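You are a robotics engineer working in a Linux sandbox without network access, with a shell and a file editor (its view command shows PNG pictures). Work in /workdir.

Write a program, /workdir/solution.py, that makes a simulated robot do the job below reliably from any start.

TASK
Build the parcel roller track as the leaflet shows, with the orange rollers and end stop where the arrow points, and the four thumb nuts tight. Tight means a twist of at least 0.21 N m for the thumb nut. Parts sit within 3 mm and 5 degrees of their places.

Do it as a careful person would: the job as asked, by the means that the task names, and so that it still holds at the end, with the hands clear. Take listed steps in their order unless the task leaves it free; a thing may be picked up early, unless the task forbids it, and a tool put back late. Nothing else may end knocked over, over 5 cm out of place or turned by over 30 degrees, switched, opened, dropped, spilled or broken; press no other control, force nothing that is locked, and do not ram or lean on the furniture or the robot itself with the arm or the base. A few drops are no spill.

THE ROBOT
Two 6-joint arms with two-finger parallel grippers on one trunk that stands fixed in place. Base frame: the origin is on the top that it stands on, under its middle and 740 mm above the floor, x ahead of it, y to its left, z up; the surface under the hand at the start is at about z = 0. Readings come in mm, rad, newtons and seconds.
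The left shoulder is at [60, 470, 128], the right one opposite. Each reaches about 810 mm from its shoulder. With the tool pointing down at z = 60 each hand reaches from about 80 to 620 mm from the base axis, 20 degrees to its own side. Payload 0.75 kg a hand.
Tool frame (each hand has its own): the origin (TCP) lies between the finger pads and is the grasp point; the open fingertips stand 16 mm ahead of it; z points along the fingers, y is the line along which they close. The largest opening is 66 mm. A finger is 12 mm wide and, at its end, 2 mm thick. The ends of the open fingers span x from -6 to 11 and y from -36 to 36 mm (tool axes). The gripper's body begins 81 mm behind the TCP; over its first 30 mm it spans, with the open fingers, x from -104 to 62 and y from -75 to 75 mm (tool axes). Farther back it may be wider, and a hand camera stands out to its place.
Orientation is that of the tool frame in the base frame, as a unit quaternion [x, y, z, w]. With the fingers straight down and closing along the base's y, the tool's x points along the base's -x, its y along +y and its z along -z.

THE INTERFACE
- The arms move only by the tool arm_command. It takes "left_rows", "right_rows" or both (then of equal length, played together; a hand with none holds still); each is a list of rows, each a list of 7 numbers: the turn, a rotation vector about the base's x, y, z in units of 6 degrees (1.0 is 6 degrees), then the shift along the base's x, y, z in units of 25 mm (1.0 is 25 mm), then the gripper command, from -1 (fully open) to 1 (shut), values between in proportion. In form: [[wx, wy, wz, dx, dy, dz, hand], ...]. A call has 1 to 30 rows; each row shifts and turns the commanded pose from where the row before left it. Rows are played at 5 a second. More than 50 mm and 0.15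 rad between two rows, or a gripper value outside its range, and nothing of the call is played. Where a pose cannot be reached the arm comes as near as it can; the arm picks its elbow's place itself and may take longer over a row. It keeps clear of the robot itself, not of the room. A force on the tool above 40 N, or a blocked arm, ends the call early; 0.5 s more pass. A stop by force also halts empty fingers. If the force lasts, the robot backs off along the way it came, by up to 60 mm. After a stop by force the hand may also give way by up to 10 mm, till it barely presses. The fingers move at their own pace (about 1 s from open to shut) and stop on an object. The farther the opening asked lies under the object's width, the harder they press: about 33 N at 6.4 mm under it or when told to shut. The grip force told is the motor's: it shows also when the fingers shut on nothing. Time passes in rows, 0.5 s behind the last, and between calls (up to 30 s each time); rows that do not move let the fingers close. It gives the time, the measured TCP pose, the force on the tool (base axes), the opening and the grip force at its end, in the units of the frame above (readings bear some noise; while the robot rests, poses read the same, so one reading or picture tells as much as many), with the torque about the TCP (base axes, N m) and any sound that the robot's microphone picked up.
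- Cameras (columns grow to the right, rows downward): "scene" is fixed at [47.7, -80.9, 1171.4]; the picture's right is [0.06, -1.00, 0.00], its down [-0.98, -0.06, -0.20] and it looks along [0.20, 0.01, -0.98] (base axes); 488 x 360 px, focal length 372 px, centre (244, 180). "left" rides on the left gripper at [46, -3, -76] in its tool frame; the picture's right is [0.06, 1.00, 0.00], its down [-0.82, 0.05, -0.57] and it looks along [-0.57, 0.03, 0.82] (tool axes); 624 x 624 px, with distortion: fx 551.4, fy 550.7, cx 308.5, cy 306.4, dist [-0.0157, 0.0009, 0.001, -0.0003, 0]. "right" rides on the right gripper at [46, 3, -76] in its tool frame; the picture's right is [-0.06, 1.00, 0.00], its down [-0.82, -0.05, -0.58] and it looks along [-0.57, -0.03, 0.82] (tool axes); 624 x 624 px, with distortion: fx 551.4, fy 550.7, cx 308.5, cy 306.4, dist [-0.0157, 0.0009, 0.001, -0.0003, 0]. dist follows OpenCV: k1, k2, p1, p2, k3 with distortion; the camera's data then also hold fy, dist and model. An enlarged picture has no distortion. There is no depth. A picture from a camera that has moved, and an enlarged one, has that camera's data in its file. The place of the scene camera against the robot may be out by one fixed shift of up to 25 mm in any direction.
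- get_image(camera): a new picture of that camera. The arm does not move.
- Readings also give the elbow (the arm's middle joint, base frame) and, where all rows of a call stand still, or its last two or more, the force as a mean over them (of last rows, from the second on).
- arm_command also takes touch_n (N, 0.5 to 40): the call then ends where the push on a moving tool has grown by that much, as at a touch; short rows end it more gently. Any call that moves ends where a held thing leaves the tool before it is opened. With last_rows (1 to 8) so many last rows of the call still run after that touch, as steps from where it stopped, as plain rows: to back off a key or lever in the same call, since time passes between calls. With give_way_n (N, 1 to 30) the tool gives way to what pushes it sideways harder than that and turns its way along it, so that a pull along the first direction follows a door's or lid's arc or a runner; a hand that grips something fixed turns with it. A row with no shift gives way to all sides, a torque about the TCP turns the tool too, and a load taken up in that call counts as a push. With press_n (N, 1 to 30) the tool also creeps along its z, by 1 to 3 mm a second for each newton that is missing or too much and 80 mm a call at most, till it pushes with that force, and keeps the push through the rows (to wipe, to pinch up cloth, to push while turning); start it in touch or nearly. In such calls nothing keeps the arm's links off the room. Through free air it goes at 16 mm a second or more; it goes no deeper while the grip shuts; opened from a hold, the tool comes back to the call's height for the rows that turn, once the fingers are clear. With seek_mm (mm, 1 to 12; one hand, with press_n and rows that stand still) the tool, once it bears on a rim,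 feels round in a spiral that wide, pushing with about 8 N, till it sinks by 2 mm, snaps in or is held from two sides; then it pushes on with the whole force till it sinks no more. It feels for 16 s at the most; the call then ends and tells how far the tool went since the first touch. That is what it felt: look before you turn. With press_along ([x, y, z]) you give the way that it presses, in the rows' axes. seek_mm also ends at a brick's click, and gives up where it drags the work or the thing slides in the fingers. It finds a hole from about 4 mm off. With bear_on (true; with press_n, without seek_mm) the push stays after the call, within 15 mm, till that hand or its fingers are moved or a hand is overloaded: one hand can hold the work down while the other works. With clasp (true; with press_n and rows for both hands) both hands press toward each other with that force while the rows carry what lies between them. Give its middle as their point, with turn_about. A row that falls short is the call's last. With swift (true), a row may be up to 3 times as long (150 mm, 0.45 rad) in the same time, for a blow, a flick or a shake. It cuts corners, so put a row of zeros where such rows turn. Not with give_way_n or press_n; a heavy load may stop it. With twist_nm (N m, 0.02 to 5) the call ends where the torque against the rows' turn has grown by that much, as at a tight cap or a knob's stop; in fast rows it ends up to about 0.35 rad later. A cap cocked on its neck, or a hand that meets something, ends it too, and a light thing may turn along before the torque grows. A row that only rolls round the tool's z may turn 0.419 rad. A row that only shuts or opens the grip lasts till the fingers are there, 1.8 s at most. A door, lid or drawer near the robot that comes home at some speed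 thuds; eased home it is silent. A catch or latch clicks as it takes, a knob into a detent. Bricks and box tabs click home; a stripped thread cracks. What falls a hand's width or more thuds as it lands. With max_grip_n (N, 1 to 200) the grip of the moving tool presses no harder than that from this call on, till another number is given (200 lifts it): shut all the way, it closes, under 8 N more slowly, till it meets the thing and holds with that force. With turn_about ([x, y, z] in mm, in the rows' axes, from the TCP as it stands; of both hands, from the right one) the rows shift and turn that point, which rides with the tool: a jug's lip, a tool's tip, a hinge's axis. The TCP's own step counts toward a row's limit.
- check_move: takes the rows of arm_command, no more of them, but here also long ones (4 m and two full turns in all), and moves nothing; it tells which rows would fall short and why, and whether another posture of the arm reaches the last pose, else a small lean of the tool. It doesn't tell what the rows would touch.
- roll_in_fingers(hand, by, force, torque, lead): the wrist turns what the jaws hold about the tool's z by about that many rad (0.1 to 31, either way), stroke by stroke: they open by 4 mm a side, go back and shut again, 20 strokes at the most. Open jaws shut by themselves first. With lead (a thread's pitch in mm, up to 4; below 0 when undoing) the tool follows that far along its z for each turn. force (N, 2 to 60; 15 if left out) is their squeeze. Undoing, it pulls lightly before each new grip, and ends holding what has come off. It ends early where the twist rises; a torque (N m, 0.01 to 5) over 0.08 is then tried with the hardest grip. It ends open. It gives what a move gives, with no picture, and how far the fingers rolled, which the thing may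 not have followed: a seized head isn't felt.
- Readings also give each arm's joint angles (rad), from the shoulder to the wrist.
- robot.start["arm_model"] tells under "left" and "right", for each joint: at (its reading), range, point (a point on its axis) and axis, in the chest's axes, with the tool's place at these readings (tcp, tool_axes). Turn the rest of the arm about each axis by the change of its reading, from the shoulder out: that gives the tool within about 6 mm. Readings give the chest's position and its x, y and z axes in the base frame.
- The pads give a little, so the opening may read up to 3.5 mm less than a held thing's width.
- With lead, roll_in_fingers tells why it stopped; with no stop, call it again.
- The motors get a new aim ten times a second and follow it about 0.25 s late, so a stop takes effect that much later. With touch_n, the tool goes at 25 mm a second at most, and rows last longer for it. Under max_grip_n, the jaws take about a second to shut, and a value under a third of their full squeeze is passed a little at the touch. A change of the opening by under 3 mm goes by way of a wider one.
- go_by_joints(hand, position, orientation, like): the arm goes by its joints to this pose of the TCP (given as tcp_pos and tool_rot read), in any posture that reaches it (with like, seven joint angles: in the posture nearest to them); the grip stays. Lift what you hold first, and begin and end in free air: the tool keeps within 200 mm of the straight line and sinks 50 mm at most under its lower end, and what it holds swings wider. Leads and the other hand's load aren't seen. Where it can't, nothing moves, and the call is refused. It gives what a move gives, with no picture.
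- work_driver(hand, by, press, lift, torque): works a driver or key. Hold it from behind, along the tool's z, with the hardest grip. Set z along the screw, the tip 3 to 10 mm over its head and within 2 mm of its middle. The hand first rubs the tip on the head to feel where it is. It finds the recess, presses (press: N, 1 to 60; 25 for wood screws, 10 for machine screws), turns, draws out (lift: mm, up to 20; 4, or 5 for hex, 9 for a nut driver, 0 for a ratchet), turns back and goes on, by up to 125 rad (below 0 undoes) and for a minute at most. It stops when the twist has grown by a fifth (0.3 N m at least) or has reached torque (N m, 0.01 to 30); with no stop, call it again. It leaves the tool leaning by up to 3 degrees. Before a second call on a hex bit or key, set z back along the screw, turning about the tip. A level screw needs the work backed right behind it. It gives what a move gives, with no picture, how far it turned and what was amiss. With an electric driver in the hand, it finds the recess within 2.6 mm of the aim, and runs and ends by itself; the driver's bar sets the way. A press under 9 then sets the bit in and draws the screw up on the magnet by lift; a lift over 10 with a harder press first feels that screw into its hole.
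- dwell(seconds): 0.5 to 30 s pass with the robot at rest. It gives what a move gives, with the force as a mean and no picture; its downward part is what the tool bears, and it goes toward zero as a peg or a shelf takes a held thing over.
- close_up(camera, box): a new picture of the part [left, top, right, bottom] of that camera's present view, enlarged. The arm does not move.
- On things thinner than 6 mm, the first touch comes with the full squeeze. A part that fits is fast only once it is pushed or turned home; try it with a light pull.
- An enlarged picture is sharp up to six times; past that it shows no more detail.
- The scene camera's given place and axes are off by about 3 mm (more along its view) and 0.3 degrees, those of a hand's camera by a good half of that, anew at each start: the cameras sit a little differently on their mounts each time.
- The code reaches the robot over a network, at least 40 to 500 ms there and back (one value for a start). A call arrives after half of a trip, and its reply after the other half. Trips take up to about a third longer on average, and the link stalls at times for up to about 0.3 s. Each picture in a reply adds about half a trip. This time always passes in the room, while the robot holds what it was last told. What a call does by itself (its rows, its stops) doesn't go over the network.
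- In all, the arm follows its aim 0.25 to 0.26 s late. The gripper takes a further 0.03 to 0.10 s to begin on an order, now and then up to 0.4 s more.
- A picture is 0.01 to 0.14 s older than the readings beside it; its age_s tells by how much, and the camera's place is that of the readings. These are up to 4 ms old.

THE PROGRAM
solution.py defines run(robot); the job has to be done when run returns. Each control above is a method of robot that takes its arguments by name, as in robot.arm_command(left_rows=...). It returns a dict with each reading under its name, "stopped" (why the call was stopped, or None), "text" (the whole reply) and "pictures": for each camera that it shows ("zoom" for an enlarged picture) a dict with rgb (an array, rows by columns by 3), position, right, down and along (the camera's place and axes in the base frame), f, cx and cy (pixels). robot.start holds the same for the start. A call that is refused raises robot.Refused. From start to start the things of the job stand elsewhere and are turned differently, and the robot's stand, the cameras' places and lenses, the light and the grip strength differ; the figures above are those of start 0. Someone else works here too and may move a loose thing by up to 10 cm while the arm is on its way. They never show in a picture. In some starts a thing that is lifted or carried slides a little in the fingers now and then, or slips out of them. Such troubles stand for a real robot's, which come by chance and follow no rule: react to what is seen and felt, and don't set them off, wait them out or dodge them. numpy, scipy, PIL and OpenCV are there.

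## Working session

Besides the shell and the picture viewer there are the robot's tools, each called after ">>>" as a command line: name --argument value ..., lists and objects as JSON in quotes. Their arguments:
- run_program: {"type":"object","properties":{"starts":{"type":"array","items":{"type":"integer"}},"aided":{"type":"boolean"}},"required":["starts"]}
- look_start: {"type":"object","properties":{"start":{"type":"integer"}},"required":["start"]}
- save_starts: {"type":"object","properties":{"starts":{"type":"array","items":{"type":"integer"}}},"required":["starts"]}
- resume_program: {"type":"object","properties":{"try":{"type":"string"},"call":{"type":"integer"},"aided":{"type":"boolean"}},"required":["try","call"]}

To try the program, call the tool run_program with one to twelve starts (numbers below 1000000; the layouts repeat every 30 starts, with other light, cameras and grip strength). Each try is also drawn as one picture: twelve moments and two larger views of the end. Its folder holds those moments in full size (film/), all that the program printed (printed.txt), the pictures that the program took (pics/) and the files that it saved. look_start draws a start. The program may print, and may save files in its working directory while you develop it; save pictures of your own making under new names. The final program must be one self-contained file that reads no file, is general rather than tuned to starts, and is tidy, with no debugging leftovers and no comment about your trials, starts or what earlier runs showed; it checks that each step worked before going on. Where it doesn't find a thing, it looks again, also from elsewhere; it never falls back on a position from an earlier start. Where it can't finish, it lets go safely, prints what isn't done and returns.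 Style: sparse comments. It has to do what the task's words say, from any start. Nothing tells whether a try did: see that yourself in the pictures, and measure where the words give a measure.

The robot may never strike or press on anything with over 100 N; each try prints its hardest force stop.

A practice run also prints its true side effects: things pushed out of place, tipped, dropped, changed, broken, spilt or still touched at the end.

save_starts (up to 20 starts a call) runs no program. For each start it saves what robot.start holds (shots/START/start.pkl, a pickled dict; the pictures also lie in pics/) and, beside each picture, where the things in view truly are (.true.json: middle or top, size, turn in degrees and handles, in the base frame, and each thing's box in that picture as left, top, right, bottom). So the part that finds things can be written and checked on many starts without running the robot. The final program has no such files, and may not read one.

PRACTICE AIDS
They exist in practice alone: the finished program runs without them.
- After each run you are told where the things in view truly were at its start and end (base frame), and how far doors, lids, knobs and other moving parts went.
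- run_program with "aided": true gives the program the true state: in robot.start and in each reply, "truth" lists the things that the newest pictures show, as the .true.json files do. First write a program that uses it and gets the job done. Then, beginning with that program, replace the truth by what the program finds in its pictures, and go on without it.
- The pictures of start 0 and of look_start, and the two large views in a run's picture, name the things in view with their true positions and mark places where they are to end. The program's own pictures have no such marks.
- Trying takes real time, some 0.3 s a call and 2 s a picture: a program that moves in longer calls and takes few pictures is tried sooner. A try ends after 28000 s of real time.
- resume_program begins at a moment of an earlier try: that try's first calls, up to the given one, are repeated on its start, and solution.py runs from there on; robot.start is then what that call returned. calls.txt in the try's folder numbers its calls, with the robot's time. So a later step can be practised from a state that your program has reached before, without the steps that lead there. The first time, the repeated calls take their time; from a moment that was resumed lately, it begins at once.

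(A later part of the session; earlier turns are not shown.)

```bash
cd /workdir; cat src/h_rig.py src/i_job.py
```

```text
# ---------------------------------------------------------------- moving and looking

# How far each joint trails its command through friction, and how far it sags: at no load, and for each N m of load.
FRICTION = np.array([[1.6, 4.2, 8.5, 4.4, 4.5, 2.2], [0, 1.3, 0, 0, 0, 0]]) / 1000
DROOP = np.array([[0, 12, -7, 0, 0, 0], [0, -2.4, 0, 0, 0, 0]]) / 1000


def pace(amount):
    """Shares of a way that takes this many rows at full speed, with a gentle start and end."""
    n = 1
    while np.minimum(np.minimum(np.arange(n) + 1, n - np.arange(n)) / 2.5, 1).sum() < amount:
        n += 1
    speed = np.minimum(np.minimum(np.arange(n) + 1, n - np.arange(n)), 2.5)
    return speed.cumsum() / speed.sum()


def rows_needed(poses, speed):
    steps = np.array([log6(inv(a) @ b) for a, b in zip(poses, poses[1:])])
    return len(steps) * max(norm(steps[:, :3]).max() / speed, norm(steps[:, 3:]).max() / .115)


class Rig:
    def __init__(self, robot):
        self.robot, self.world = robot, World(robot.start)
        self.arms = list(self.world.arms.values())
        self.lenses = {name: View(name, picture) for name, picture in robot.start['pictures'].items()}

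    def call(self, control, **arguments):
        reply = getattr(self.robot, control)(**arguments)
        for arm in self.arms:
            arm.read(reply)
        return reply

    def send(self, arm, rows, **options):
        for i in range(0, len(rows), 30):
            reply = self.call('arm_command', **{arm.name + '_rows': [[*map(float, r), arm.squeeze] for r in rows[i:i + 30]]}, **options)
            if reply['stopped'] or 'press_n' in options:
                arm.resume()
            if reply['stopped'] and 'twist_nm' in options:
                break
            if reply['stopped']:
                raise Trouble('the %s arm stopped: %s' % (arm.name, reply['stopped']))
        return reply

    def play(self, arm, path, gain=.45, **options):
        """Leads the arm through postures, allowing for its joints' friction and learning their sag."""
        rows, last, sliding = [], arm.a, np.zeros(6)
        for a, load in zip(path, abs(arm.loads(path))):
            sliding = np.clip(sliding + (a - last) / .001, -1, 1)
            lead = DROOP + FRICTION * sliding
            T = arm.frames(a + arm.bias + lead[0] + lead[1] * load)[-1]
            rows.append(np.r_[log6(T @ inv(arm.command))[3:] / (6 * DEG), (T - arm.command)[:3, 3] / 25])
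            last, arm.command = a, T
        self.send(arm, rows, **options)
        arm.bias = arm.bias + gain * np.clip(last - arm.a, -.02, .02) * (abs(sliding) == 1)

    def swing(self, arm, goal):
        t = pace(rows_needed(arm.frames(np.linspace(arm.a, goal, 16))[-1], 38))
        self.play(arm, arm.a + t[:, None] * (goal - arm.a), .6)

    def travel(self, arm, goal):
        try:
            route = Space(self.world, arm).route(goal)
        except Trouble:
            self.make_way(self.world.other(arm))
            route = Space(self.world, arm).route(goal)
        for a in route:
            if abs(a - arm.a).max() > .02:
                self.swing(arm, a)

    def make_way(self, arm):
        for a in Space(self.world, arm).route(arm.aside(.15, 250, 240)):
            self.swing(arm, a)

    def glide(self, arm, T, speed=12., **options):
        """Takes the tool straight to the true pose T."""
        now = arm.tool()
        path = arm.solve(between(now, T, pace(rows_needed([now, T], speed))))
        path = arm.a + wrap(path - arm.a)
        if arm.room(path).min() < min(-.05, arm.room(arm.a)):
            raise Trouble('the %s arm cannot reach' % arm.name)
        self.play(arm, path, **options)

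    def miss(self, arm, T, points):
        """How far points of the tool are from where T has them; height counts for less."""
        return norm((apply(arm.tool(), points) - apply(T, points)) * [1, 1, .35]).max()

    def settle(self, arm, T, points, tolerance, tries=8):
        for _ in range(tries):
            self.glide(arm, T)
            if self.miss(arm, T, points) < tolerance:
                break

    def roll(self, arm, by, step=.4, **options):
        """Turns the hand about its own axis; tells whether a rising twist stopped it."""
        n = int(abs(by) / step) + 1
        arm.command = arm.command @ turn('z', by)
        return self.send(arm, [np.r_[arm.command[:3, 2] * by / n / (6 * DEG), 0, 0, 0]] * n, **options)['stopped']

    def rise(self, arm, height):
        self.glide(arm, shift(z=height) @ arm.tool(), 15)

    def grip(self, arm, width):
        arm.squeeze = float(np.clip(1 - width / 33, -1, 1))
        self.send(arm, np.zeros((1, 6)))

    def shoot(self, camera, box=None):
        if box is None:
            return View(camera, self.robot.get_image(camera=camera)['pictures'][camera])
        return View(camera, self.robot.close_up(camera=camera, box=[int(v) for v in box])['pictures']['zoom'])

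    def eye(self, arm, a=None):
        return arm.tool(a) @ arm.mount @ exp6(arm.x[MOUNT])

    def frame_round(self, arm, X):
        """The box of the arm's camera that holds these points, or None if that is about all of it."""
        lens = self.lenses[arm.name]
        u = lens.pixels(apply(inv(self.eye(arm)), X))
        side = max(np.ptp(u, axis=0).max(), lens.size[0] / 4)
        corner = np.clip((u.min(0) + u.max(0) - side) / 2, 0, lens.size - side)
        return np.r_[corner, corner + side] if side < .8 * lens.size.min() else None

    def overview(self):
        """The scene camera's view of the table, enlarged piece by piece."""
        lens = self.lenses['scene']
        u = np.clip(lens.pixels(apply(inv(lens.given), [[x, y, 0] for x in (50, 650) for y in (-500, 620)])), 0, lens.size)
        size = -(-lens.size // 3)
        lo, hi = u.min(0), u.max(0)
        xs, ys = (np.linspace(lo[i], hi[i] - size[i], int((hi[i] - lo[i]) / (size[i] - 3)) + 1).astype(int) for i in (0, 1))
        tiles = [self.robot.close_up(camera='scene', box=[int(v) for v in (x, y, x + size[0], y + size[1])])['pictures']['zoom']
                 for x in xs for y in ys]
        return self.world.accept(stitch(self.robot.get_image(camera='scene')['pictures']['scene'], tiles))

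    def look(self, arm):
        return self.world.accept(self.shoot(arm.name))

    def look_together(self, arm, points):
        """Pictures from the arm's own camera and from the other one's."""
        watcher, before = self.world.other(arm), arm.a
        second, own = self.shoot(watcher.name, self.frame_round(watcher, points)), self.look(arm)
        arm.a = (before + arm.a) / 2
        self.world.accept(second)
        arm.a = own.postures[arm.name]
        return own, second

    def post_watcher(self, arm, part):
        """Brings the other arm's camera to where it sees the held part across the holding arm's line of sight."""
        world, watcher = self.world, self.world.other(arm)
        X = apply(world.where(part), part.shape.skin[::len(part.shape.skin) // 25 + 1])
        target, space = X.mean(0), Space(world, watcher)
        A = space.viewpoints(target, (320, 420, 520) if part.shape.size > 100 else (280, 360, 460), 45)
        if min(space.clearance(watcher.a, watcher.width)) > 25 and unit(target - self.eye(watcher)[:3, 3]) @ self.eye(watcher)[:3, 2] > .96:
            A = np.vstack([A, watcher.a])
        if not len(A):
            return
        eyes = self.eye(watcher, A)[:, :3, 3]
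        cost = 3 * (unit(target - eyes) @ unit(target - self.eye(arm)[:3, 3])) ** 2 + norm(target - eyes) / 300
        cost += .25 * abs(A - watcher.a).max(1) + .6 * (A != watcher.a).any(1)
        bodies = [(part.shape, world.where(part))] + arm.bodies()
        best = np.argsort(cost)[:60]
        hidden = np.array([(cast(eyes[k], unit(X - eyes[k]), bodies)[2] > 0).mean() for k in best])
        for k in best[np.argsort(cost[best] + 4 * hidden)][:4]:
            try:
                route = space.route(A[k])
            except Trouble:
                continue
            for a in route:
                if abs(a - watcher.a).max() > .02:
                    self.swing(watcher, a)
            return


# ---------------------------------------------------------------- the job

def mean_share(result):
    return sum(n * s for n, s in result.values()) / (sum(n for n, _ in result.values()) + 30)


class Job(Rig):
    def __init__(self, robot):
        super().__init__(robot)
        self.move = None

    # ------------------------------------------------------------ finding

    def park(self):
        for arm in self.arms:
            if self.world.bed.found:
                self.travel(arm, arm.aside(PI / 2, 230, 270))
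            else:
                self.swing(arm, arm.aside(PI / 2, 230, 270))

    def review(self, view, limit=6.):
        """Fits the parts to a picture, and looks in it for those that are missing or not where they were."""
        world = self.world
        result = world.observe(view, limit=limit)
        for part, (n, share) in result.items():
            if part.holder is None and n >= 25 and share < .55:
                saved = world.save()
                better = world.acquire_lying(view, part, part.T)
                if better > max(.65, share + .15):
                    result[part] = n, better
                else:
                    world.restore(saved)
                    part.lost = share < .2 and part is not world.bed
        if any(p.lost for p in world.parts):
            discover(world, view)
        return result

    def survey(self):
        """Finds the parts, and learns from them where the arms and cameras truly are."""
        world = self.world
        self.park()
        for _ in range(3):
            overview = self.overview()
            discover(world, overview)
            if world.bed.found:
                break
        else:
            raise Trouble('the track bed is not to be seen')
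        find_leaflets(world, overview)
        views = []
        for arm in self.arms:
            own = np.array([p.T[:3, 3] for p in world.known() if (p.T - world.bed.T)[1, 3] * arm.side > 0] or [world.bed.T[:3, 3]])
            middle = world.bed.T[:3, 3] * [1, 1, 0]
            targets = [middle, middle, middle + [0, 70 * arm.side, 0], own.mean(0), own[(own[:, 1] * arm.side).argmax()] - [0, 60 * arm.side, 0],
                       middle + [120, 100 * arm.side, 0], middle]
            count = 0
            for target in targets * 2:
                view = self.calibrate(arm, target, count)
                views += [view] * bool(view)
                count += bool(view)
                if count == len(targets):
                    break
            else:
                raise Trouble('the %s camera does not show the parts' % arm.name)
            self.make_way(arm)
        world.refit(views + [overview])
        find_leaflets(world, overview)

    def calibrate(self, arm, target, count):
        """Looks at the target from where that tells most about the arm."""
        world, space = self.world, Space(self.world, arm)
        A = space.viewpoints(target, (420,) if count == 0 else (280, 350), 70 if count < 2 else 40)
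        A = A[np.random.default_rng(len(A)).permutation(len(A))[:120]]
        if not len(A):
            return None
        gains = []
        for a in A:
            T, G = world.frame(arm, {arm.name: a})
            D = inv(adjoint(T)) @ (G - world.frame(world.bed)[1]) / doubt(.5, .5, .002, .002)[:, None]
            gains.append(np.linalg.slogdet(np.eye(6) + D @ world.P @ D.T)[1] * (count > 0) - .3 * abs(a - arm.a).max()
                         - 8 * (1 + T[2, 2]) * (count == 0))
        self.travel(arm, A[np.argmax(gains)])
        view, saved = self.look(arm), world.save()
        if count == 0:
            world.aim(view)
        if mean_share(world.observe(view, limit=12, learn=count < 3)) < .5:
            world.restore(saved)
            return None
        if count >= 3:
            self.review(view)
        return view

    def aim_at(self, target, distances, arm):
        """Brings a hand's camera to look at a spot from a new side."""
        self.grip(arm, 66)
        A = Space(self.world, arm, alone=True).viewpoints(target, distances, 30)
        A = A[abs(A - arm.a).max(1) > .3]
        if len(A):
            goal = A[np.argmin(4 * self.eye(arm, A)[:, 2, 2] + .4 * abs(A - arm.a).max(1))]
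            self.clear_for(arm, goal[None])
            self.travel(arm, goal)

    def look_at(self, target, distances):
        arm = min(self.arms, key=lambda a: norm(a.shoulder[:2] - target[:2]))
        self.aim_at(target, distances, arm)
        return self.review(self.look(arm))

    def search(self, kind):
        """Looks for missing parts of a kind: where they were last, then from above, then all over the table."""
        def missing():
            return [p for p in self.world.of(kind) if p.lost]

        for part in missing():
            for distances in ((330, 380), (400, 460)) * part.found:
                if part.lost:
                    self.look_at(part.T[:3, 3] * [1, 1, 0], distances)
        if missing():
            self.park()
            discover(self.world, self.overview())
        for x, y in [(x, y) for y in (0, -200, 200, -380, 400, 550) for x in (160, 350, 520)]:
            if missing():
                self.look_at(np.array([x, y, 0.]), (330, 400))
        if missing():
            raise Trouble('a %s is not to be found' % kind)

    # ------------------------------------------------------------ carrying

    def clear_for(self, arm, A, reach=80):
        """Moves the other arm away if it is near any of these postures, or within reach of the fingers."""
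        centres, radii = arm.balls(A)
        centres = np.concatenate([centres, apply(arm.tool(A), [[0, 0, -30]])], 1)
        there, sizes = Space(self.world, arm).other
        if (norm(centres[:, :, None] - there) - np.r_[radii, max(reach, 80)][:, None] - sizes).min() < 45:
            self.make_way(self.world.other(arm))

    def pick(self, move):
        world, arm, part = self.world, move.arm, move.part
        width = GRIPS[part.kind][0]
        planned = world.where(part) @ move.spin @ move.grasp
        above = arm.solve(shift(z=LIFT) @ planned)
        self.clear_for(arm, above[None], part.shape.size)
        arm.squeeze = -1.
        self.travel(arm, above)
        self.glide(arm, shift(z=LIFT - 8) @ planned)
        world.blur(part, doubt(1, 0, 0, .5 / part.shape.size))
        view = self.look(arm)
        if part.kind == 'nut':
            world.turn_faces(view, part)
        n, share = self.review(view).get(part, (0, 0))
        T = world.where(part) @ move.spin @ move.grasp
        if share < .5 or part.lost:
            part.lost |= norm((T - planned)[:3, 3]) < 5
            raise Trouble('the %s is not where it was' % part.kind)
        if not np.isfinite(Space(world, arm, part, alone=True).site_costs(T[None], width + PICK_GAP - 2, 40)[0]) or norm((T - planned)[:3, 3]) > 25:
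            raise Trouble('the %s has to be taken another way' % part.kind)
        self.grip(arm, width + PICK_GAP)
        points = np.array([[-30., 0, 16], [30, 0, 16]])
        self.settle(arm, shift(z=part.shape.hi[2] - GRIPS[part.kind][1] + 8) @ T, points, 1.5)
        self.glide(arm, shift(z=6) @ T, 6)
        self.settle(arm, T, points, .7, 4)
        self.grip(arm, 0)
        if not width - 4.5 < arm.width < width + 2:
            part.lost = True
            raise Trouble('the fingers missed the %s' % part.kind)
        world.put(part, world.where(part) @ move.spin, arm, doubt(1, 1, .02, .02))
        arm.held = part
        self.rise(arm, LIFT)
        self.follow([self.look(arm)], part)

    def follow(self, views, part, slack=1.):
        """Fits pictures of a held part, which may have slid in the fingers."""
        world = self.world
        world.blur(part, slack * doubt(1, 1, .015, .008))
        shares = []
        for view in views:
            world.advance(view)
            n, share = world.observe(view).get(part, (0, 0))
            if share < .55 and (n >= 25 or view is views[0]):
                saved = world.save()
                if world.acquire_held(view, part) > max(.55, share):
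                    n, share = world.observe(view, [part], learn=False)[part]
                else:
                    world.restore(saved)
            shares.append(share)
        if max(shares) < .45:
            raise Trouble('the %s is not to be seen in the fingers' % part.kind)

    def seat(self, move):
        """Where the part belongs on the bed; a roller goes by the rails as they lie."""
        if move.part.kind not in ROLLERS:
            return move.end
        x = move.goal[0, 3]
        a, b = sorted((apply(p.T, [x * np.sign(p.T[0, 0]), 0, 0]) for p in self.world.of('rail')), key=lambda X: X[1])
        return flat(*(a + b)[:2] / 2, 0, np.arctan2(a[0] - b[0], b[1] - a[1])) @ shift(-x) @ move.end

    def insert(self, move):
        """Lowers the held part onto the studs or into the notches."""
        world, arm, part = self.world, move.arm, move.part
        entry, bottom = entry_height(part.kind), move.end[2, 3]

        def target(z):
            return world.where(world.bed) @ shift(z=z - bottom) @ self.seat(move) @ inv(part.T)

        def points():
            return apply(part.T, key_points(part.kind))

        def heights():
            return apply(world.where(part), key_points(part.kind)[:2])[:, 2]

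        def look(slack):
            X = apply(world.where(part), np.vstack([key_points(part.kind) + d for d in 45 * np.r_[np.eye(3), -np.eye(3)]]))
            self.follow(self.look_together(arm, X), part, slack)

        above = arm.solve(target(entry + HOVER))
        self.clear_for(arm, np.array([above, arm.solve(target(bottom))]), part.shape.size)
        self.travel(arm, above)
        self.glide(arm, target(entry + HOVER - 6))
        self.post_watcher(arm, part)
        for _ in range(4):
            world.jostle()
            self.settle(arm, target(entry + 9), points(), 1.5)
            for _ in range(4):
                look(1.)
                if self.miss(arm, target(world.where(part)[2, 3]), points()) < 2.5:
                    break
                self.settle(arm, target(entry + 8), points(), 1.)
            self.settle(arm, target(entry + 5.5), points(), 1.2, 3)
            self.settle(arm, target(entry + 2.5), points(), .8, 6)
            if part.kind == 'nut':
                if self.start_thread(arm):
                    return
            else:
                self.glide(arm, target(entry - 7), 3, gain=.2)
                world.blur(world.bed, doubt(.7, 0, 0, .003))
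                look(1.5)
                if heights().max() < entry - 3.5 and np.ptp(heights()) < 4.5:
                    break
            self.rise(arm, entry + 12 - heights().min())
        else:
            raise Trouble('the %s does not go in' % part.kind)
        z = heights().mean()
        for z in np.linspace(z, bottom + 3, int((z - bottom) / 11) + 2)[1:]:
            self.glide(arm, target(z), 5, gain=.3)
        for _ in range(3):
            self.glide(arm, target(bottom + .3), 4, gain=.3)
            if world.where(part)[2, 3] < bottom + 1.2:
                break

    def release(self, arm, holder, T):
        part = arm.held
        self.grip(arm, GRIPS[part.kind][0] + PLACE_GAP)
        self.world.put(part, T, holder, doubt(1, .5, .5 / part.shape.size, 1 / part.shape.size))
        arm.held = None

    def place(self, move):
        world, arm, part = self.world, move.arm, move.part
        if arm.held:
            self.insert(move)
            part.seat = self.seat(move)
            left = np.clip(world.where(part)[2, 3], STUD_TOP - 3.5, STUD_TOP - 2) - part.seat[2, 3] if part.kind == 'nut' else 0
            self.release(arm, world.bed, shift(z=left) @ world.where(world.bed) @ part.seat)
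        if part.kind == 'nut':
            self.fasten(move)
        self.rise(arm, max(entry_height(part.kind) + HOVER - 5 - part.seat[2, 3], 30))
        self.grip(arm, 66)
        self.move = None
        self.confirm(arm, part)
        part.goal = move.goal

    def confirm(self, arm, part):
        """Looks whether a part that was just let go sits in its place."""
        world = self.world
        world.jostle()
        for distances in None, (230, 280), (330, 380):
            if distances:
                self.aim_at(world.where(part)[:3, 3], distances, arm)
            view = self.look(arm)
            if part.kind == 'nut':
                world.blur(part, doubt(0, 1.5, 0, 0))
                world.turn_faces(view, part)
            n, share = self.review(view).get(part, (0, 0))
            if share > .45 and n > 15:
                break
        else:
            part.lost = True
            raise Trouble('the %s is not to be seen in its place' % part.kind)
        if part.off_seat() > 2.8:
            raise Trouble('the %s does not sit in its place' % part.kind)

    def set_down(self, move):
        """Lays the held part on the table."""
        world, arm, part = self.world, move.arm, move.part
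        above = arm.solve(shift(z=LIFT) @ move.end @ inv(part.T))
        self.clear_for(arm, above[None], part.shape.size)
        self.travel(arm, above)
        self.glide(arm, shift(z=30) @ move.end @ inv(part.T))
        self.follow([self.look(arm)], part)
        T = move.end @ inv(part.T)
        for z in 12, 4:
            self.glide(arm, shift(z=z) @ T, 6)
        self.settle(arm, shift(z=-.3) @ T, np.zeros((1, 3)), .6, 3)
        self.release(arm, None, move.end)
        world.lay(part, move.end)
        self.rise(arm, LIFT - 8)
        self.grip(arm, 66)
        self.move = None
        self.review(self.look(arm))

    # ------------------------------------------------------------ the nuts

    def start_thread(self, arm):
        """Sets the held nut on the stud and turns it; tells whether it then holds against a light pull."""
        nut = pose(R=arm.command[:3, :3]) @ arm.held.T
        rows = [np.zeros(6)] * 6 + [np.r_[-nut[:3, 2] * .13 / (6 * DEG), 0, 0, 0]] * 16
        self.send(arm, rows, press_n=3, turn_about=nut[:3, 3].tolist())
        z = self.world.where(arm.held)[2, 3]
        self.send(arm, np.zeros((7, 6)), press_n=4, press_along=nut[:3, 2].tolist())
        return self.world.where(arm.held)[2, 3] < min(z + 2.5, STUD_TOP + .5)

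    def fasten(self, move):
        """Runs a started nut down, stroke by stroke, and tightens it."""
        world, arm, nut = self.world, move.arm, move.part
        wide = GRIPS['nut'][0] + 10

        def posture(height, roll=None):
            a = arm.solve(world.where(world.bed) @ shift(z=height) @ nut.seat @ move.grasp)
            return a if roll is None else np.r_[a[:5], roll]

        rolls = np.arange(*arm.limits[:, 5], .1)
        fingers, rest = Space(world, arm, nut).clearance(np.array([posture(0, r) for r in rolls]), wide)
        blocked, middle = rolls[(fingers < .5) | (rest < 6)], posture(0)[5] + 1.6
        first = max(blocked[blocked < middle - 1], default=rolls[0]) + .15
        last = min(blocked[blocked > middle + 1], default=rolls[-1]) - .15
        seated = False
        for _ in range(30):
            self.grip(arm, wide)
            self.roll(arm, first - arm.a[5])
            height = max(0, (nut.T - nut.seat)[2, 3])
            self.settle(arm, arm.tool(posture(height, first)), np.zeros((1, 3)), .8, 4)
            if seated and self.tighten(arm, last - first):
                nut.T = shift(z=-min(height, 1)) @ nut.T
                self.grip(arm, wide)
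                return
            if not seated:
                self.grip(arm, GRIPS['nut'][0] - 3)
                stopped = self.roll(arm, last - first, twist_nm=.1)
            drop = PITCH * (arm.a[5] - first) / (2 * PI)
            nut.T = shift(z=-min(drop, height)) @ nut.T
            seated = not seated and bool(stopped) or height - drop < -.3
        raise Trouble('a nut does not get tight')

    def tighten(self, arm, room):
        """Turns the nut slowly with the hardest grip; tells whether the twist got high enough."""
        self.grip(arm, 0)
        if not self.roll(arm, min(room - .4, 1.5), .025, twist_nm=.2):
            return False
        twists = []
        while len(twists) < 12 and max(twists, default=0) < FIRM:
            self.roll(arm, .02)
            twists.append(arm.twist)
        return max(twists) > TIGHT + .08

    # ------------------------------------------------------------ the order of work

    def recover(self):
        """After a mishap: notes what the hands still hold, and lifts them clear."""
        move = self.move
        for arm in self.arms:
            part = arm.held
            if part and arm.width < GRIPS[part.kind][0] - 6:
                self.world.lay(part, self.world.where(part) * [[1], [1], [0], [1]])
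                part.lost, arm.held = True, None
            if not arm.held and arm.squeeze > -.9:
                self.grip(arm, min(arm.width + 10, 66) if arm.width > 5 else 20)
            z = arm.tool()[2, 3]
            if z < 110:
                self.rise(arm, min(60, 125 - z))
        if move and not move.arm.held and not (move.part.kind == 'nut' and move.part.holder is self.world.bed):
            self.move = None

    def step(self, kind, goals):
        if self.move is None:
            self.search(kind)
            self.move = next_move(self.world, kind, goals)
            self.pick(self.move)
        if self.move.goal is None:
            self.set_down(self.move)
        else:
            self.place(self.move)

    def open_goals(self, kind):
        return [g for g in GOALS[kind] if not any(p.goal is g for p in self.world.of(kind))]

    def build(self):
        for kind in GOALS:
            troubles = 0
            while self.open_goals(kind):
                try:
                    self.step(kind, self.open_goals(kind))
                except Trouble as trouble:
                    print('Trying again:', trouble)
                    troubles += 1
                    if troubles > 6:
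                        raise
                    self.recover()
```

```bash
cd /workdir; cat dev/hook.py dev/mk.sh dev/ed.py dev/st.py dev/show.py; ls dev runs
```

```text
# ---- development wrapper
import pickle, sys, time, traceback
np.set_printoptions(precision=2, suppress=True, linewidth=220)
class Proxy:
    def __init__(s, robot, n=0): s.r, s.n, s.start, s.t = robot, n, robot.start, 0; s.Refused = robot.Refused
    def __getattr__(s, name):
        f = getattr(s.r, name)
        def g(**kw):
            r = f(**kw); s.n += 1; s.t = r.get('time', s.t); s.last = r
            if r.get('stopped') or name not in ('arm_command', 'get_image', 'close_up'): print('   [%d] %s stopped=%s | %s' % (s.n, name, r.get('stopped'), r['text'][:400].replace('\n', ' ; ') if name != 'arm_command' else ''))
            return r
        return g
def _draw(v):
    im = np.ascontiguousarray(v.rgb[:, :, ::-1]).copy()
    if hasattr(v, 'fit'):
        S, U, r, fit = v.fit
        for u, a, b in zip(U, r, fit): cv2.circle(im, tuple(np.round(u * 16).astype(int)), 12, (0, 0, 255) if b == 0 else (0, 255, 0) if abs(a) < 1.2 else (255, 0, 255), -1, cv2.LINE_AA, 4)
    return im
JOB = None; LOG = []
def _wrap(cls, name, after=None, before=None):
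    f = getattr(cls, name)
    def g(s, *a, **k):
        if before: before(s, *a, **k)
        r = f(s, *a, **k)
        if after: after(s, r, *a, **k)
        return r
    setattr(cls, name, g)
def _obs(s, r, view, only=None, limit=6., learn=True):
    if only is None and learn and JOB is not None:
        n = getattr(view, 'n', 0); cv2.imwrite('v%04d_%s.jpg' % (n, view.camera[0]), _draw(view))
        if JOB.move: JOB.last_move = JOB.move
        mv = getattr(JOB, 'last_move', None); part = mv.part if mv else None
        txt = ''
        if part in r:
            txt = '%s %d:%.2f' % (part.kind, *r[part])
            if isinstance(part.holder, Arm):
                D = inv(adjoint(s.where(part))) @ (s.frame(part)[1] - s.frame(s.bed)[1]); C = D @ s.P @ D.T
                txt += ' slid%s sd%s' % (log6(mv.grasp @ part.T) * [1, 1, 1, 57.3, 57.3, 57.3], np.sqrt(np.diag(C)) * [1, 1, 1, 57.3, 57.3, 57.3])
            elif part.holder is s.bed: txt += ' off%s' % (log6(inv(mv.end) @ part.T) * [1, 1, 1, 57.3, 57.3, 57.3])
        print('   v%d %s sh%.2f bed(%.1f %.1f %.2f) %s low:%s' % (n, view.camera[0], mean_share(r), *s.bed.T[:2, 3], yaw_of(s.bed.T) / DEG, txt, ' '.join('%s%.2f' % (p.kind[:3], q) for p, (m, q) in r.items() if q < .5 and m > 20)))
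def _shot(s, v, *a): v.n = s.robot.n
def _glide(s, r, arm, T, speed=0, **k):
    e = log6(inv(T) @ arm.tool()); R = T[:3, :3]
    if VERBOSE: print('      g%d z%.1f e%s r%s f%s' % (s.robot.n, T[2, 3], R @ e[:3], R @ e[3:] * 57.3, arm.force.round(0)))
def _play(s, r, arm, path, gain=.7, **k): LOG.append((s.robot.n, s.robot.t, arm.name, path[-1], arm.a, arm.angles(arm.command), arm.bias, arm.force))
def _keep(s, tag):
    robot = s.robot; s.robot = None
    try: pickle.dump((s, robot.n), open('state_%04d_%s.pkl' % (robot.n, tag), 'wb'))
    except Exception as e: print('no state', e)
    s.robot = robot
def _step(s, kind, goals): _keep(s, kind); print('== %s call %d t %.0f lost %s' % (kind, s.robot.n, s.robot.t, [p.kind for p in s.world.parts if p.lost]))
def _pick(s, m): print('  pick %s %s at %s cost %.1f tilt %.0f -> %s' % (m.part.kind, m.arm.name, m.part.T[:2, 3].round(), m.cost, np.arccos(-(m.end @ m.grasp)[2, 2]) / DEG, m.end[:3, 3].round() if m.goal is not None else ('relay', m.end[:2, 3])))
_wrap(World, 'observe', _obs); _wrap(Rig, 'shoot', _shot); _wrap(Rig, 'overview', _shot); _wrap(Rig, 'glide', _glide); _wrap(Rig, 'play', _play)
_wrap(Job, 'step', before=_step); _wrap(Job, 'pick', before=_pick); _wrap(Job, 'start_thread', after=lambda s, r, arm: print('   thread', r, 'z %.1f' % s.world.where(arm.held)[2, 3], arm.force))
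_wrap(Job, 'tighten', after=lambda s, r, arm, room: print('   tighten', r, 'twist %.2f room %.1f h %.1f' % (arm.twist, room, s.move.part.T[2, 3])))
import types
_m = sys.modules.get(__name__)
if __name__ != '__main__':
    _m = types.ModuleType('sol'); sys.modules['sol'] = _m
    for _k, _v in list(globals().items()):
        if isinstance(_v, type) and _v.__module__ == __name__: _v.__module__ = 'sol'; setattr(_m, _k, _v)
def load(path):
    class U(pickle.Unpickler):
        def find_class(s, mod, name): return globals()[name] if name in ('Job', 'World', 'Arm', 'Part', 'Shape', 'View', 'Move') else super().find_class(mod, name)
    job, n = U(open(path, 'rb')).load()
    for p in job.world.parts:
        p.shape = SHAPES[p.kind]
        if not hasattr(p, 'seat'): p.seat = p.T
        if p.goal is not None: p.goal = min(GOALS[p.kind], key=lambda g: abs(g - p.goal).sum())
    if job.move and job.move.goal is not None: job.move.goal = min(GOALS[job.move.part.kind], key=lambda g: abs(g - job.move.goal).sum())
    return job, n
def run(robot):
    global JOB
    t0 = time.process_time()
    try:
        if RESUME:
            JOB, n = load(RESUME); JOB.robot = Proxy(robot, n)
            EXPERIMENT(JOB)
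        else:
            JOB = Job(Proxy(robot)); JOB.survey(); JOB.build(); JOB.park()
    except BaseException:
        print(traceback.format_exc()[-1200:])
    print('END call', JOB.robot.n, 't', JOB.robot.t, 'cpu', time.process_time() - t0); _keep(JOB, 'end'); pickle.dump(LOG, open('moves.pkl', 'wb'))
#!/bin/bash
# usage: mk.sh [extra python file]
cd /workdir; cat src/*.py > solution.py
printf '\nVERBOSE = True\nRESUME = None\nEXPERIMENT = lambda job: job.build()\n' >> solution.py
cat dev/hook.py >> solution.py
[ -n "$1" ] && cat "$1" >> solution.py
python3 -c "import ast;ast.parse(open('/workdir/solution.py').read())"
def sub(f,a,b):
    f='/workdir/src/'+f+'.py' if '/' not in f else f
    s=open(f).read(); assert s.count(a)==1,(f,a,s.count(a)); open(f,'w').write(s.replace(a,b))
def between(f,a,b,new):
    f='/workdir/src/'+f+'.py'
    s=open(f).read(); assert s.count(a)==1,(f,a,s.count(a)); i=s.index(a); j=s.index(b,i) if b else len(s); open(f,'w').write(s[:i]+new+s[j:])
import glob,sys
exec(''.join(open(f).read() for f in sorted(glob.glob('/workdir/src/*.py'))))
VERBOSE=True
exec(open('/workdir/dev/hook.py').read())
sys.path.insert(0,'/workdir/dev'); from mont import mont
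import sys,glob,cv2
sys.path.insert(0,'/workdir/dev'); from mont import mont
d=sys.argv[1]; ims=[]
for n in sys.argv[3:]:
    f=glob.glob('/workdir/runs/%s/v%04d_*.jpg'%(d,int(n)))[0]; im=cv2.imread(f); cv2.putText(im,f[-10:-4],(5,20),0,.6,(0,255,255),2); ims.append(im)
cv2.imwrite('/workdir/view/a.png',mont(ims,int(sys.argv[2]),624))
dev:
008_start0.pkl
008_start19.pkl
008_start3.pkl
008_start8.pkl
__pycache__
e1.py
ed.py
ex.py
f1.py
f2.py
g0.py
g1.py
g2.pkl
g2.py
g3.pkl
g3.py
g4.py
hook.py
k0.py
lib.py
m1.py
m2.py
m3.py
m4.py
m5.py
m6.py
m7.py
mk.sh
mont.py
n1.py
n2.py
n3.py
n4.py
s1.py
s2.py
s3.py
s4.py
show.py
st.py
t1.py
t10.py
t2.py
t3.py
t4.py
t5.py
t6.py
t7.py
t8.py
t9.py
v0.py
x1.py
x2.py
x3.py
x4.py
x5.py
x6.py

runs:
003_start0
004_start0
005_start0
006_start0
007_start0
008_start0
008_start19
008_start3
008_start8
009_start0
009_start1
009_start11
009_start13
009_start19
009_start23
009_start26
009_start28
009_start3
009_start6
010_start0
011_start0
012_start0
013_start0
014_start0
015_start0
016_start0
017_start0
018_start0
019_start0
019_start3
020_start0
021_start0
022_start0
023_start0
024_start0
025_start0
```

```bash
cd /workdir; grep -E "^(==|  pick|   v|Try|   \[|   t|\S*Error)" runs/020_start0/printed.txt | cut -c1-180 | tail -50; tail -30 runs/020_start0/printed.txt; ls runs/020_start0 | head -30; ls runs/019_start3; cat dev/n4.py
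```

```text
   v470 r sh0.79 bed(218.9 3.1 79.88) bar 161:0.88 low:
   v481 r sh0.81 bed(218.9 3.1 79.88) bar 128:1.00 slid[ 0.3  -0.83 -0.37  0.5   0.27  0.21] sd[1.52 0.67 0.41 1.39 0.32 0.11] low:
   v490 r sh0.81 bed(218.6 3.0 79.81) bar 152:0.92 slid[ 0.31 -0.83 -0.42  0.49 -0.07  0.08] sd[1.75 0.49 0.41 1.62 0.33 0.12] low:
   v489 l sh0.73 bed(218.7 2.9 79.81) bar 167:0.97 slid[-0.64 -0.91 -0.38  0.07  0.06  0.08] sd[0.54 0.21 0.28 0.54 0.1  0.06] low:ste0.35
   v502 r sh0.76 bed(218.7 2.9 79.80) bar 152:0.93 slid[-0.62 -0.92 -0.59  0.08 -0.09  0.03] sd[1.6  0.41 0.38 1.37 0.32 0.12] low:
   v501 l sh0.69 bed(218.6 2.9 79.80) bar 162:0.97 slid[-0.66 -0.88 -0.45 -0.02  0.07  0.04] sd[0.52 0.23 0.3  0.69 0.12 0.06] low:rai0.42 ste0.16 ste0.40
   v510 r sh0.77 bed(218.6 2.9 79.89) bar 152:0.97 off[ 0.13  0.21  0.17 -0.   -0.02 -0.03] low:rai0.00
== stop call 510 t 662 lost []
  pick stop left at [465.  27.] cost 4.0 tilt 10 -> [142.   0.  56.]
   v514 l sh0.72 bed(218.6 2.9 79.89) stop 115:0.81 low:
   v523 l sh0.66 bed(218.6 2.9 79.89) stop 158:0.70 slid[ 1.04  0.51 -0.41 -0.29 -0.21 -0.28] sd[0.51 0.37 0.36 0.44 0.15 0.12] low:
   v530 l sh0.76 bed(218.6 2.8 79.85) stop 130:0.79 slid[ 0.93  0.45 -0.33 -0.49 -0.1  -0.25] sd[0.45 0.24 0.42 0.53 0.19 0.18] low:
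   v529 r sh0.72 bed(218.6 2.7 79.87) stop 171:0.84 slid[ 0.86  0.48 -0.25 -0.34 -0.03 -0.26] sd[0.16 0.2  0.16 0.3  0.1  0.12] low:ora0.17
   v535 l sh0.73 bed(218.6 2.9 79.87) stop 130:0.78 slid[ 0.86  0.43 -0.28 -0.53 -0.09 -0.25] sd[0.45 0.23 0.41 0.59 0.19 0.17] low:
   v534 r sh0.72 bed(218.6 2.8 79.87) stop 173:0.88 slid[ 0.83  0.47 -0.22 -0.3  -0.03 -0.25] sd[0.16 0.19 0.16 0.3  0.1  0.11] low:ora0.28
   v542 l sh0.78 bed(218.8 2.9 79.83) stop 119:0.69 off[ 0.63  0.14 -0.   -0.02 -0.14  0.01] low:
== spacer call 542 t 703 lost []
  pick spacer right at [357.  65.] cost 5.1 tilt 20 -> [-142.  -60.   56.]
   v546 r sh0.58 bed(218.8 2.9 79.86) spacer 68:0.69 low:bed0.21
Trying again: the fingers missed the spacer
== spacer call 560 t 727 lost ['spacer']
   v564 l sh0.61 bed(218.6 3.0 79.81)  low:bed0.19 rai0.37 nut0.26
  pick spacer left at [358.  81.] cost 5.2 tilt 20 -> [-142.   60.   56.]
   v567 l sh0.77 bed(218.6 3.0 79.82) spacer 70:0.71 low:
   v577 l sh0.75 bed(218.6 3.0 79.81) spacer 57:0.89 slid[ 0.5   0.91  1.1   0.05  0.83 -0.1 ] sd[0.57 0.29 0.47 1.12 0.77 0.19] low:
   v585 l sh0.51 bed(219.0 3.2 79.86) spacer 59:0.81 slid[ 0.72  0.86  0.85 -0.12  0.52 -0.1 ] sd[0.63 0.29 0.47 0.95 0.7  0.23] low:
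   v584 r sh0.45 bed(219.1 3.2 79.88) spacer 92:0.68 slid[ 1.14  0.86  0.5  -0.25  0.35 -0.1 ] sd[0.29 0.17 0.21 0.6  0.52 0.21] low:ste0.31 ste0.13
   v595 l sh0.64 bed(219.1 3.3 79.83) spacer 59:0.73 slid[ 1.03  0.84  0.62 -0.34  0.14 -0.1 ] sd[0.53 0.25 0.45 1.   0.79 0.23] low:
   v594 r sh0.51 bed(219.0 3.3 79.88) spacer 89:0.57 slid[ 1.09  0.84  0.59 -0.24  0.11 -0.1 ] sd[0.2  0.18 0.18 0.77 0.63 0.2 ] low:ste0.08
   v604 l sh0.53 bed(219.1 3.4 79.86) spacer 75:0.60 off[-0.08 -0.33  0.04  0.03  0.66 -0.  ] low:
== spacer call 604 t 784 lost ['bed']
  pick spacer right at [ 486. -310.] cost 2.7 tilt 0 -> [-142.  -60.   56.]
   v607 r sh0.19 bed(219.1 3.4 79.87) spacer 67:0.00 low:spa0.00
Trying again: the spacer is not where it was
== spacer call 608 t 792 lost ['bed', 'spacer']
   v611 r sh0.59 bed(219.1 3.4 79.87)  low:
  pick spacer right at [ 423. -356.] cost 3.1 tilt 0 -> [-142.  -60.   56.]
   v614 r sh0.55 bed(219.1 3.4 79.87) spacer 66:0.59 low:
   v629 r sh0.64 bed(219.1 3.4 79.87) spacer 67:0.86 slid[-0.   -0.96  0.69  0.52 -0.72 -0.12] sd[0.9  1.55 0.48 0.88 0.65 0.32] low:
   v636 r sh0.68 bed(218.8 3.1 79.90) spacer 71:0.73 slid[-0.   -0.98  0.77  0.42 -1.03 -0.12] sd[0.38 0.28 0.53 0.97 0.71 0.21] low:
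   v635 l sh0.54 bed(218.8 3.1 79.90) spacer 67:0.77 slid[ 0.13 -0.95  0.49  0.41 -0.72 -0.12] sd[0.24 0.23 0.22 0.63 0.43 0.21] low:
   v647 r sh0.67 bed(218.6 3.2 79.90) spacer 69:0.71 slid[ 0.06 -1.    0.72  0.32 -1.14 -0.12] sd[0.38 0.27 0.54 1.05 0.76 0.21] low:
   v646 l sh0.68 bed(218.7 3.2 79.90) spacer 67:0.87 slid[ 0.1  -0.98  0.58  0.34 -0.79 -0.12] sd[0.21 0.21 0.17 0.63 0.44 0.21] low:
   v654 r sh0.53 bed(218.8 3.0 79.87) spacer 73:0.64 off[-0.5  -0.07  0.04 -0.09 -0.64  0.  ] low:ora0.16 ora0.27 ste0.49 ste0.24 ste0.36
== nut call 654 t 847 lost ['bed']
  pick nut left at [494. 159.] cost 3.3 tilt 0 -> [142.  60.  68.]
   v657 l sh0.41 bed(218.8 3.0 79.87) nut 65:0.60 low:
   v665 l sh0.46 bed(218.8 3.0 79.87) nut 79:0.64 slid[ 1.39  0.13  0.27 -0.44  0.03 -0.01] sd[0.7  0.51 0.52 1.1  0.96 0.22] low:
   v673 l sh0.69 bed(218.7 3.1 79.87) nut 73:0.48 slid[ 1.25  0.14  0.66 -0.53 -0.15 -0.01] sd[0.47 0.3  0.55 1.23 1.09 0.21] low:nut0.48
   v672 r sh0.55 bed(218.8 3.2 79.86) nut 58:0.46 slid[ 1.41  0.19  0.36 -0.07  0.09 -0.01] sd[0.23 0.23 0.19 0.68 0.55 0.21] low:nut0.46
      g674 z102.9 e[ 0.51  0.32 -0.14] r[-0.09 -0.25  0.12] f[ 2. -3. -0.]
      g675 z99.9 e[-1.42  0.95 -0.37] r[-0.06  0.3   0.08] f[-0. -0.  0.]
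      g676 z99.9 e[ 0.34  1.09 -0.52] r[ 0.28 -0.14 -0.  ] f[-0.  2. -2.]
      g677 z99.9 e[-0.99 -1.01  0.57] r[-0.11  0.26 -0.19] f[-0.  1. -2.]
      g678 z99.9 e[ 0.19  0.12 -0.38] r[-0.16 -0.12 -0.25] f[ 1. -4. -1.]
Traceback (most recent call last):
  File "solution.py", line 1779, in run
    JOB = Job(Proxy(robot)); JOB.survey(); JOB.build()
                                           ~~~~~~~~~^^
  File "solution.py", line 1690, in build
    self.step(kind, self.open_goals(kind))
    ~~~~~~~~~^^^^^^^^^^^^^^^^^^^^^^^^^^^^^
  File "solution.py", line 1726, in g
    r = f(s, *a, **k)
  File "solution.py", line 1680, in step
    self.place(self.move)
    ~~~~~~~~~~^^^^^^^^^^^
  File "solution.py", line 1621, in place
    self.insert(move)
    ~~~~~~~~~~~^^^^^^
  File "solution.py", line 1595, in insert
    return self.screw(move)
           ~~~~~~~~~~^^^^^^
  File "solution.py", line 1726, in g
    r = f(s, *a, **k)
  File "solution.py", line 1655, in screw
    raise SystemExit
SystemExit

END call 678 t 877.9 cpu 91.916388513
calls.txt
film
film.png
moves.pkl
pics
printed.txt
solution.py
state_0041_rail.pkl
state_0101_rail.pkl
state_0146_steel.pkl
state_0190_steel.pkl
state_0220_steel.pkl
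state_0267_steel.pkl
state_0307_steel.pkl
state_0344_orange.pkl
state_0385_orange.pkl
state_0431_bar.pkl
state_0467_bar.pkl
state_0510_stop.pkl
state_0542_spacer.pkl
state_0560_spacer.pkl
state_0604_spacer.pkl
state_0608_spacer.pkl
state_0654_nut.pkl
state_0678_end.pkl
state_0678_screw.pkl
v0009_s.jpg
v0012_l.jpg
v0014_l.jpg
v0016_l.jpg
calls.txt
film
film.png
pics
printed.txt
solution.py
x.pkl

RESUME='/workdir/runs/020_start0/state_0654_nut.pkl'
_st=Job.start_thread; _first=[]
def st(self,arm):
    if not _first:
        _first.append(1); T=arm.tool(); self.glide(arm,shift(4,0,0)@T); self.glide(arm,shift(4,0,0)@T)
    return _st(self,arm)
Job.start_thread=st
def EXPERIMENT(job):
    job.world.bed.lost=False; job.move=None
    job.build(); job.park()
```

```bash
cd /workdir; grep -A22 "== spacer call 542" runs/020_start0/printed.txt | cut -c1-200; python3 dev/show.py 020_start0 2 546 564 567 604; sed -n 540,566p runs/020_start0/calls.txt | cut -c1-220
```

```text
== spacer call 542 t 703 lost []
  pick spacer right at [357.  65.] cost 5.1 tilt 20 -> [-142.  -60.   56.]
      g545 z75.7 e[1.35 1.89 2.49] r[ 0.76 -0.43  0.06] f[ 0. -0.  1.]
   v546 r sh0.58 bed(218.8 2.9 79.86) spacer 68:0.69 low:bed0.21
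      g548 z36.2 e[-2.2  -2.79 -4.39] r[-0.14  0.39  0.14] f[ 0. -0.  2.]
      g549 z36.2 e[-0.02 -2.62 -2.24] r[-0.54  0.12  0.02] f[-4. -5. -0.]
      g550 z36.2 e[0.93 1.11 2.4 ] r[ 0.35 -0.03 -0.09] f[-1. -1. -0.]
      g551 z36.2 e[ 1.45 -0.14  1.29] r[ 0.   -0.14 -0.2 ] f[ 0. -1.  1.]
      g552 z36.2 e[-0.34 -1.79 -1.92] r[-0.41  0.14 -0.17] f[3. 2. 1.]
      g553 z36.2 e[0.51 1.2  0.44] r[ 0.36 -0.16  0.06] f[-1. -1. -2.]
      g554 z24.7 e[-1.32 -1.11 -1.76] r[-0.29  0.22  0.17] f[0. 0. 1.]
      g555 z18.7 e[-0.99 -1.14 -0.75] r[-0.31  0.23  0.2 ] f[1. 0. 1.]
      g556 z18.7 e[1.41 0.94 2.55] r[ 0.17 -0.21 -0.18] f[-1. -2. -1.]
      g557 z18.7 e[-0.17 -0.09 -1.25] r[ 0.17  0.08 -0.21] f[1. 1. 7.]
Trying again: the fingers missed the spacer
      g560 z77.8 e[ 1.14 -0.76 -0.15] r[-0.43  0.04  0.01] f[-0.  1. -3.]
== spacer call 560 t 727 lost ['spacer']
   v564 l sh0.61 bed(218.6 3.0 79.81)  low:bed0.19 rai0.37 nut0.26
  pick spacer left at [358.  81.] cost 5.2 tilt 20 -> [-142.   60.   56.]
      g566 z75.7 e[-1.28  1.57 -2.36] r[-0.02  0.5  -0.07] f[-0. -1.  2.]
   v567 l sh0.77 bed(218.6 3.0 79.82) spacer 70:0.71 low:
      g569 z36.2 e[ 0.03  2.55 -0.47] r[0.16 0.23 0.1 ] f[1. 0. 2.]
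      g570 z36.2 e[1.24 1.48 0.19] r[ 0.04 -0.06  0.04] f[-3.  3.  0.]
540 701.4 s arm_command
541 702.6 s arm_command
542 702.7 s get_image
543 708.4 s arm_command
544 710.5 s arm_command
545 711.5 s arm_command
546 711.5 s get_image
547 713.3 s arm_command
548 714.9 s arm_command
549 715.9 s arm_command
550 716.7 s arm_command
551 717.4 s arm_command
552 718.2 s arm_command
553 719.1 s arm_command
554 720.5 s arm_command
555 721.3 s arm_command
556 722.0 s arm_command
557 722.8 s arm_command
558 724.0 s arm_command
559 725.0 s arm_command
560 726.8 s arm_command
561 727.6 s arm_command
562 732.9 s arm_command
563 737.3 s arm_command
564 737.4 s get_image
565 743.2 s arm_command
566 744.1 s arm_command
```

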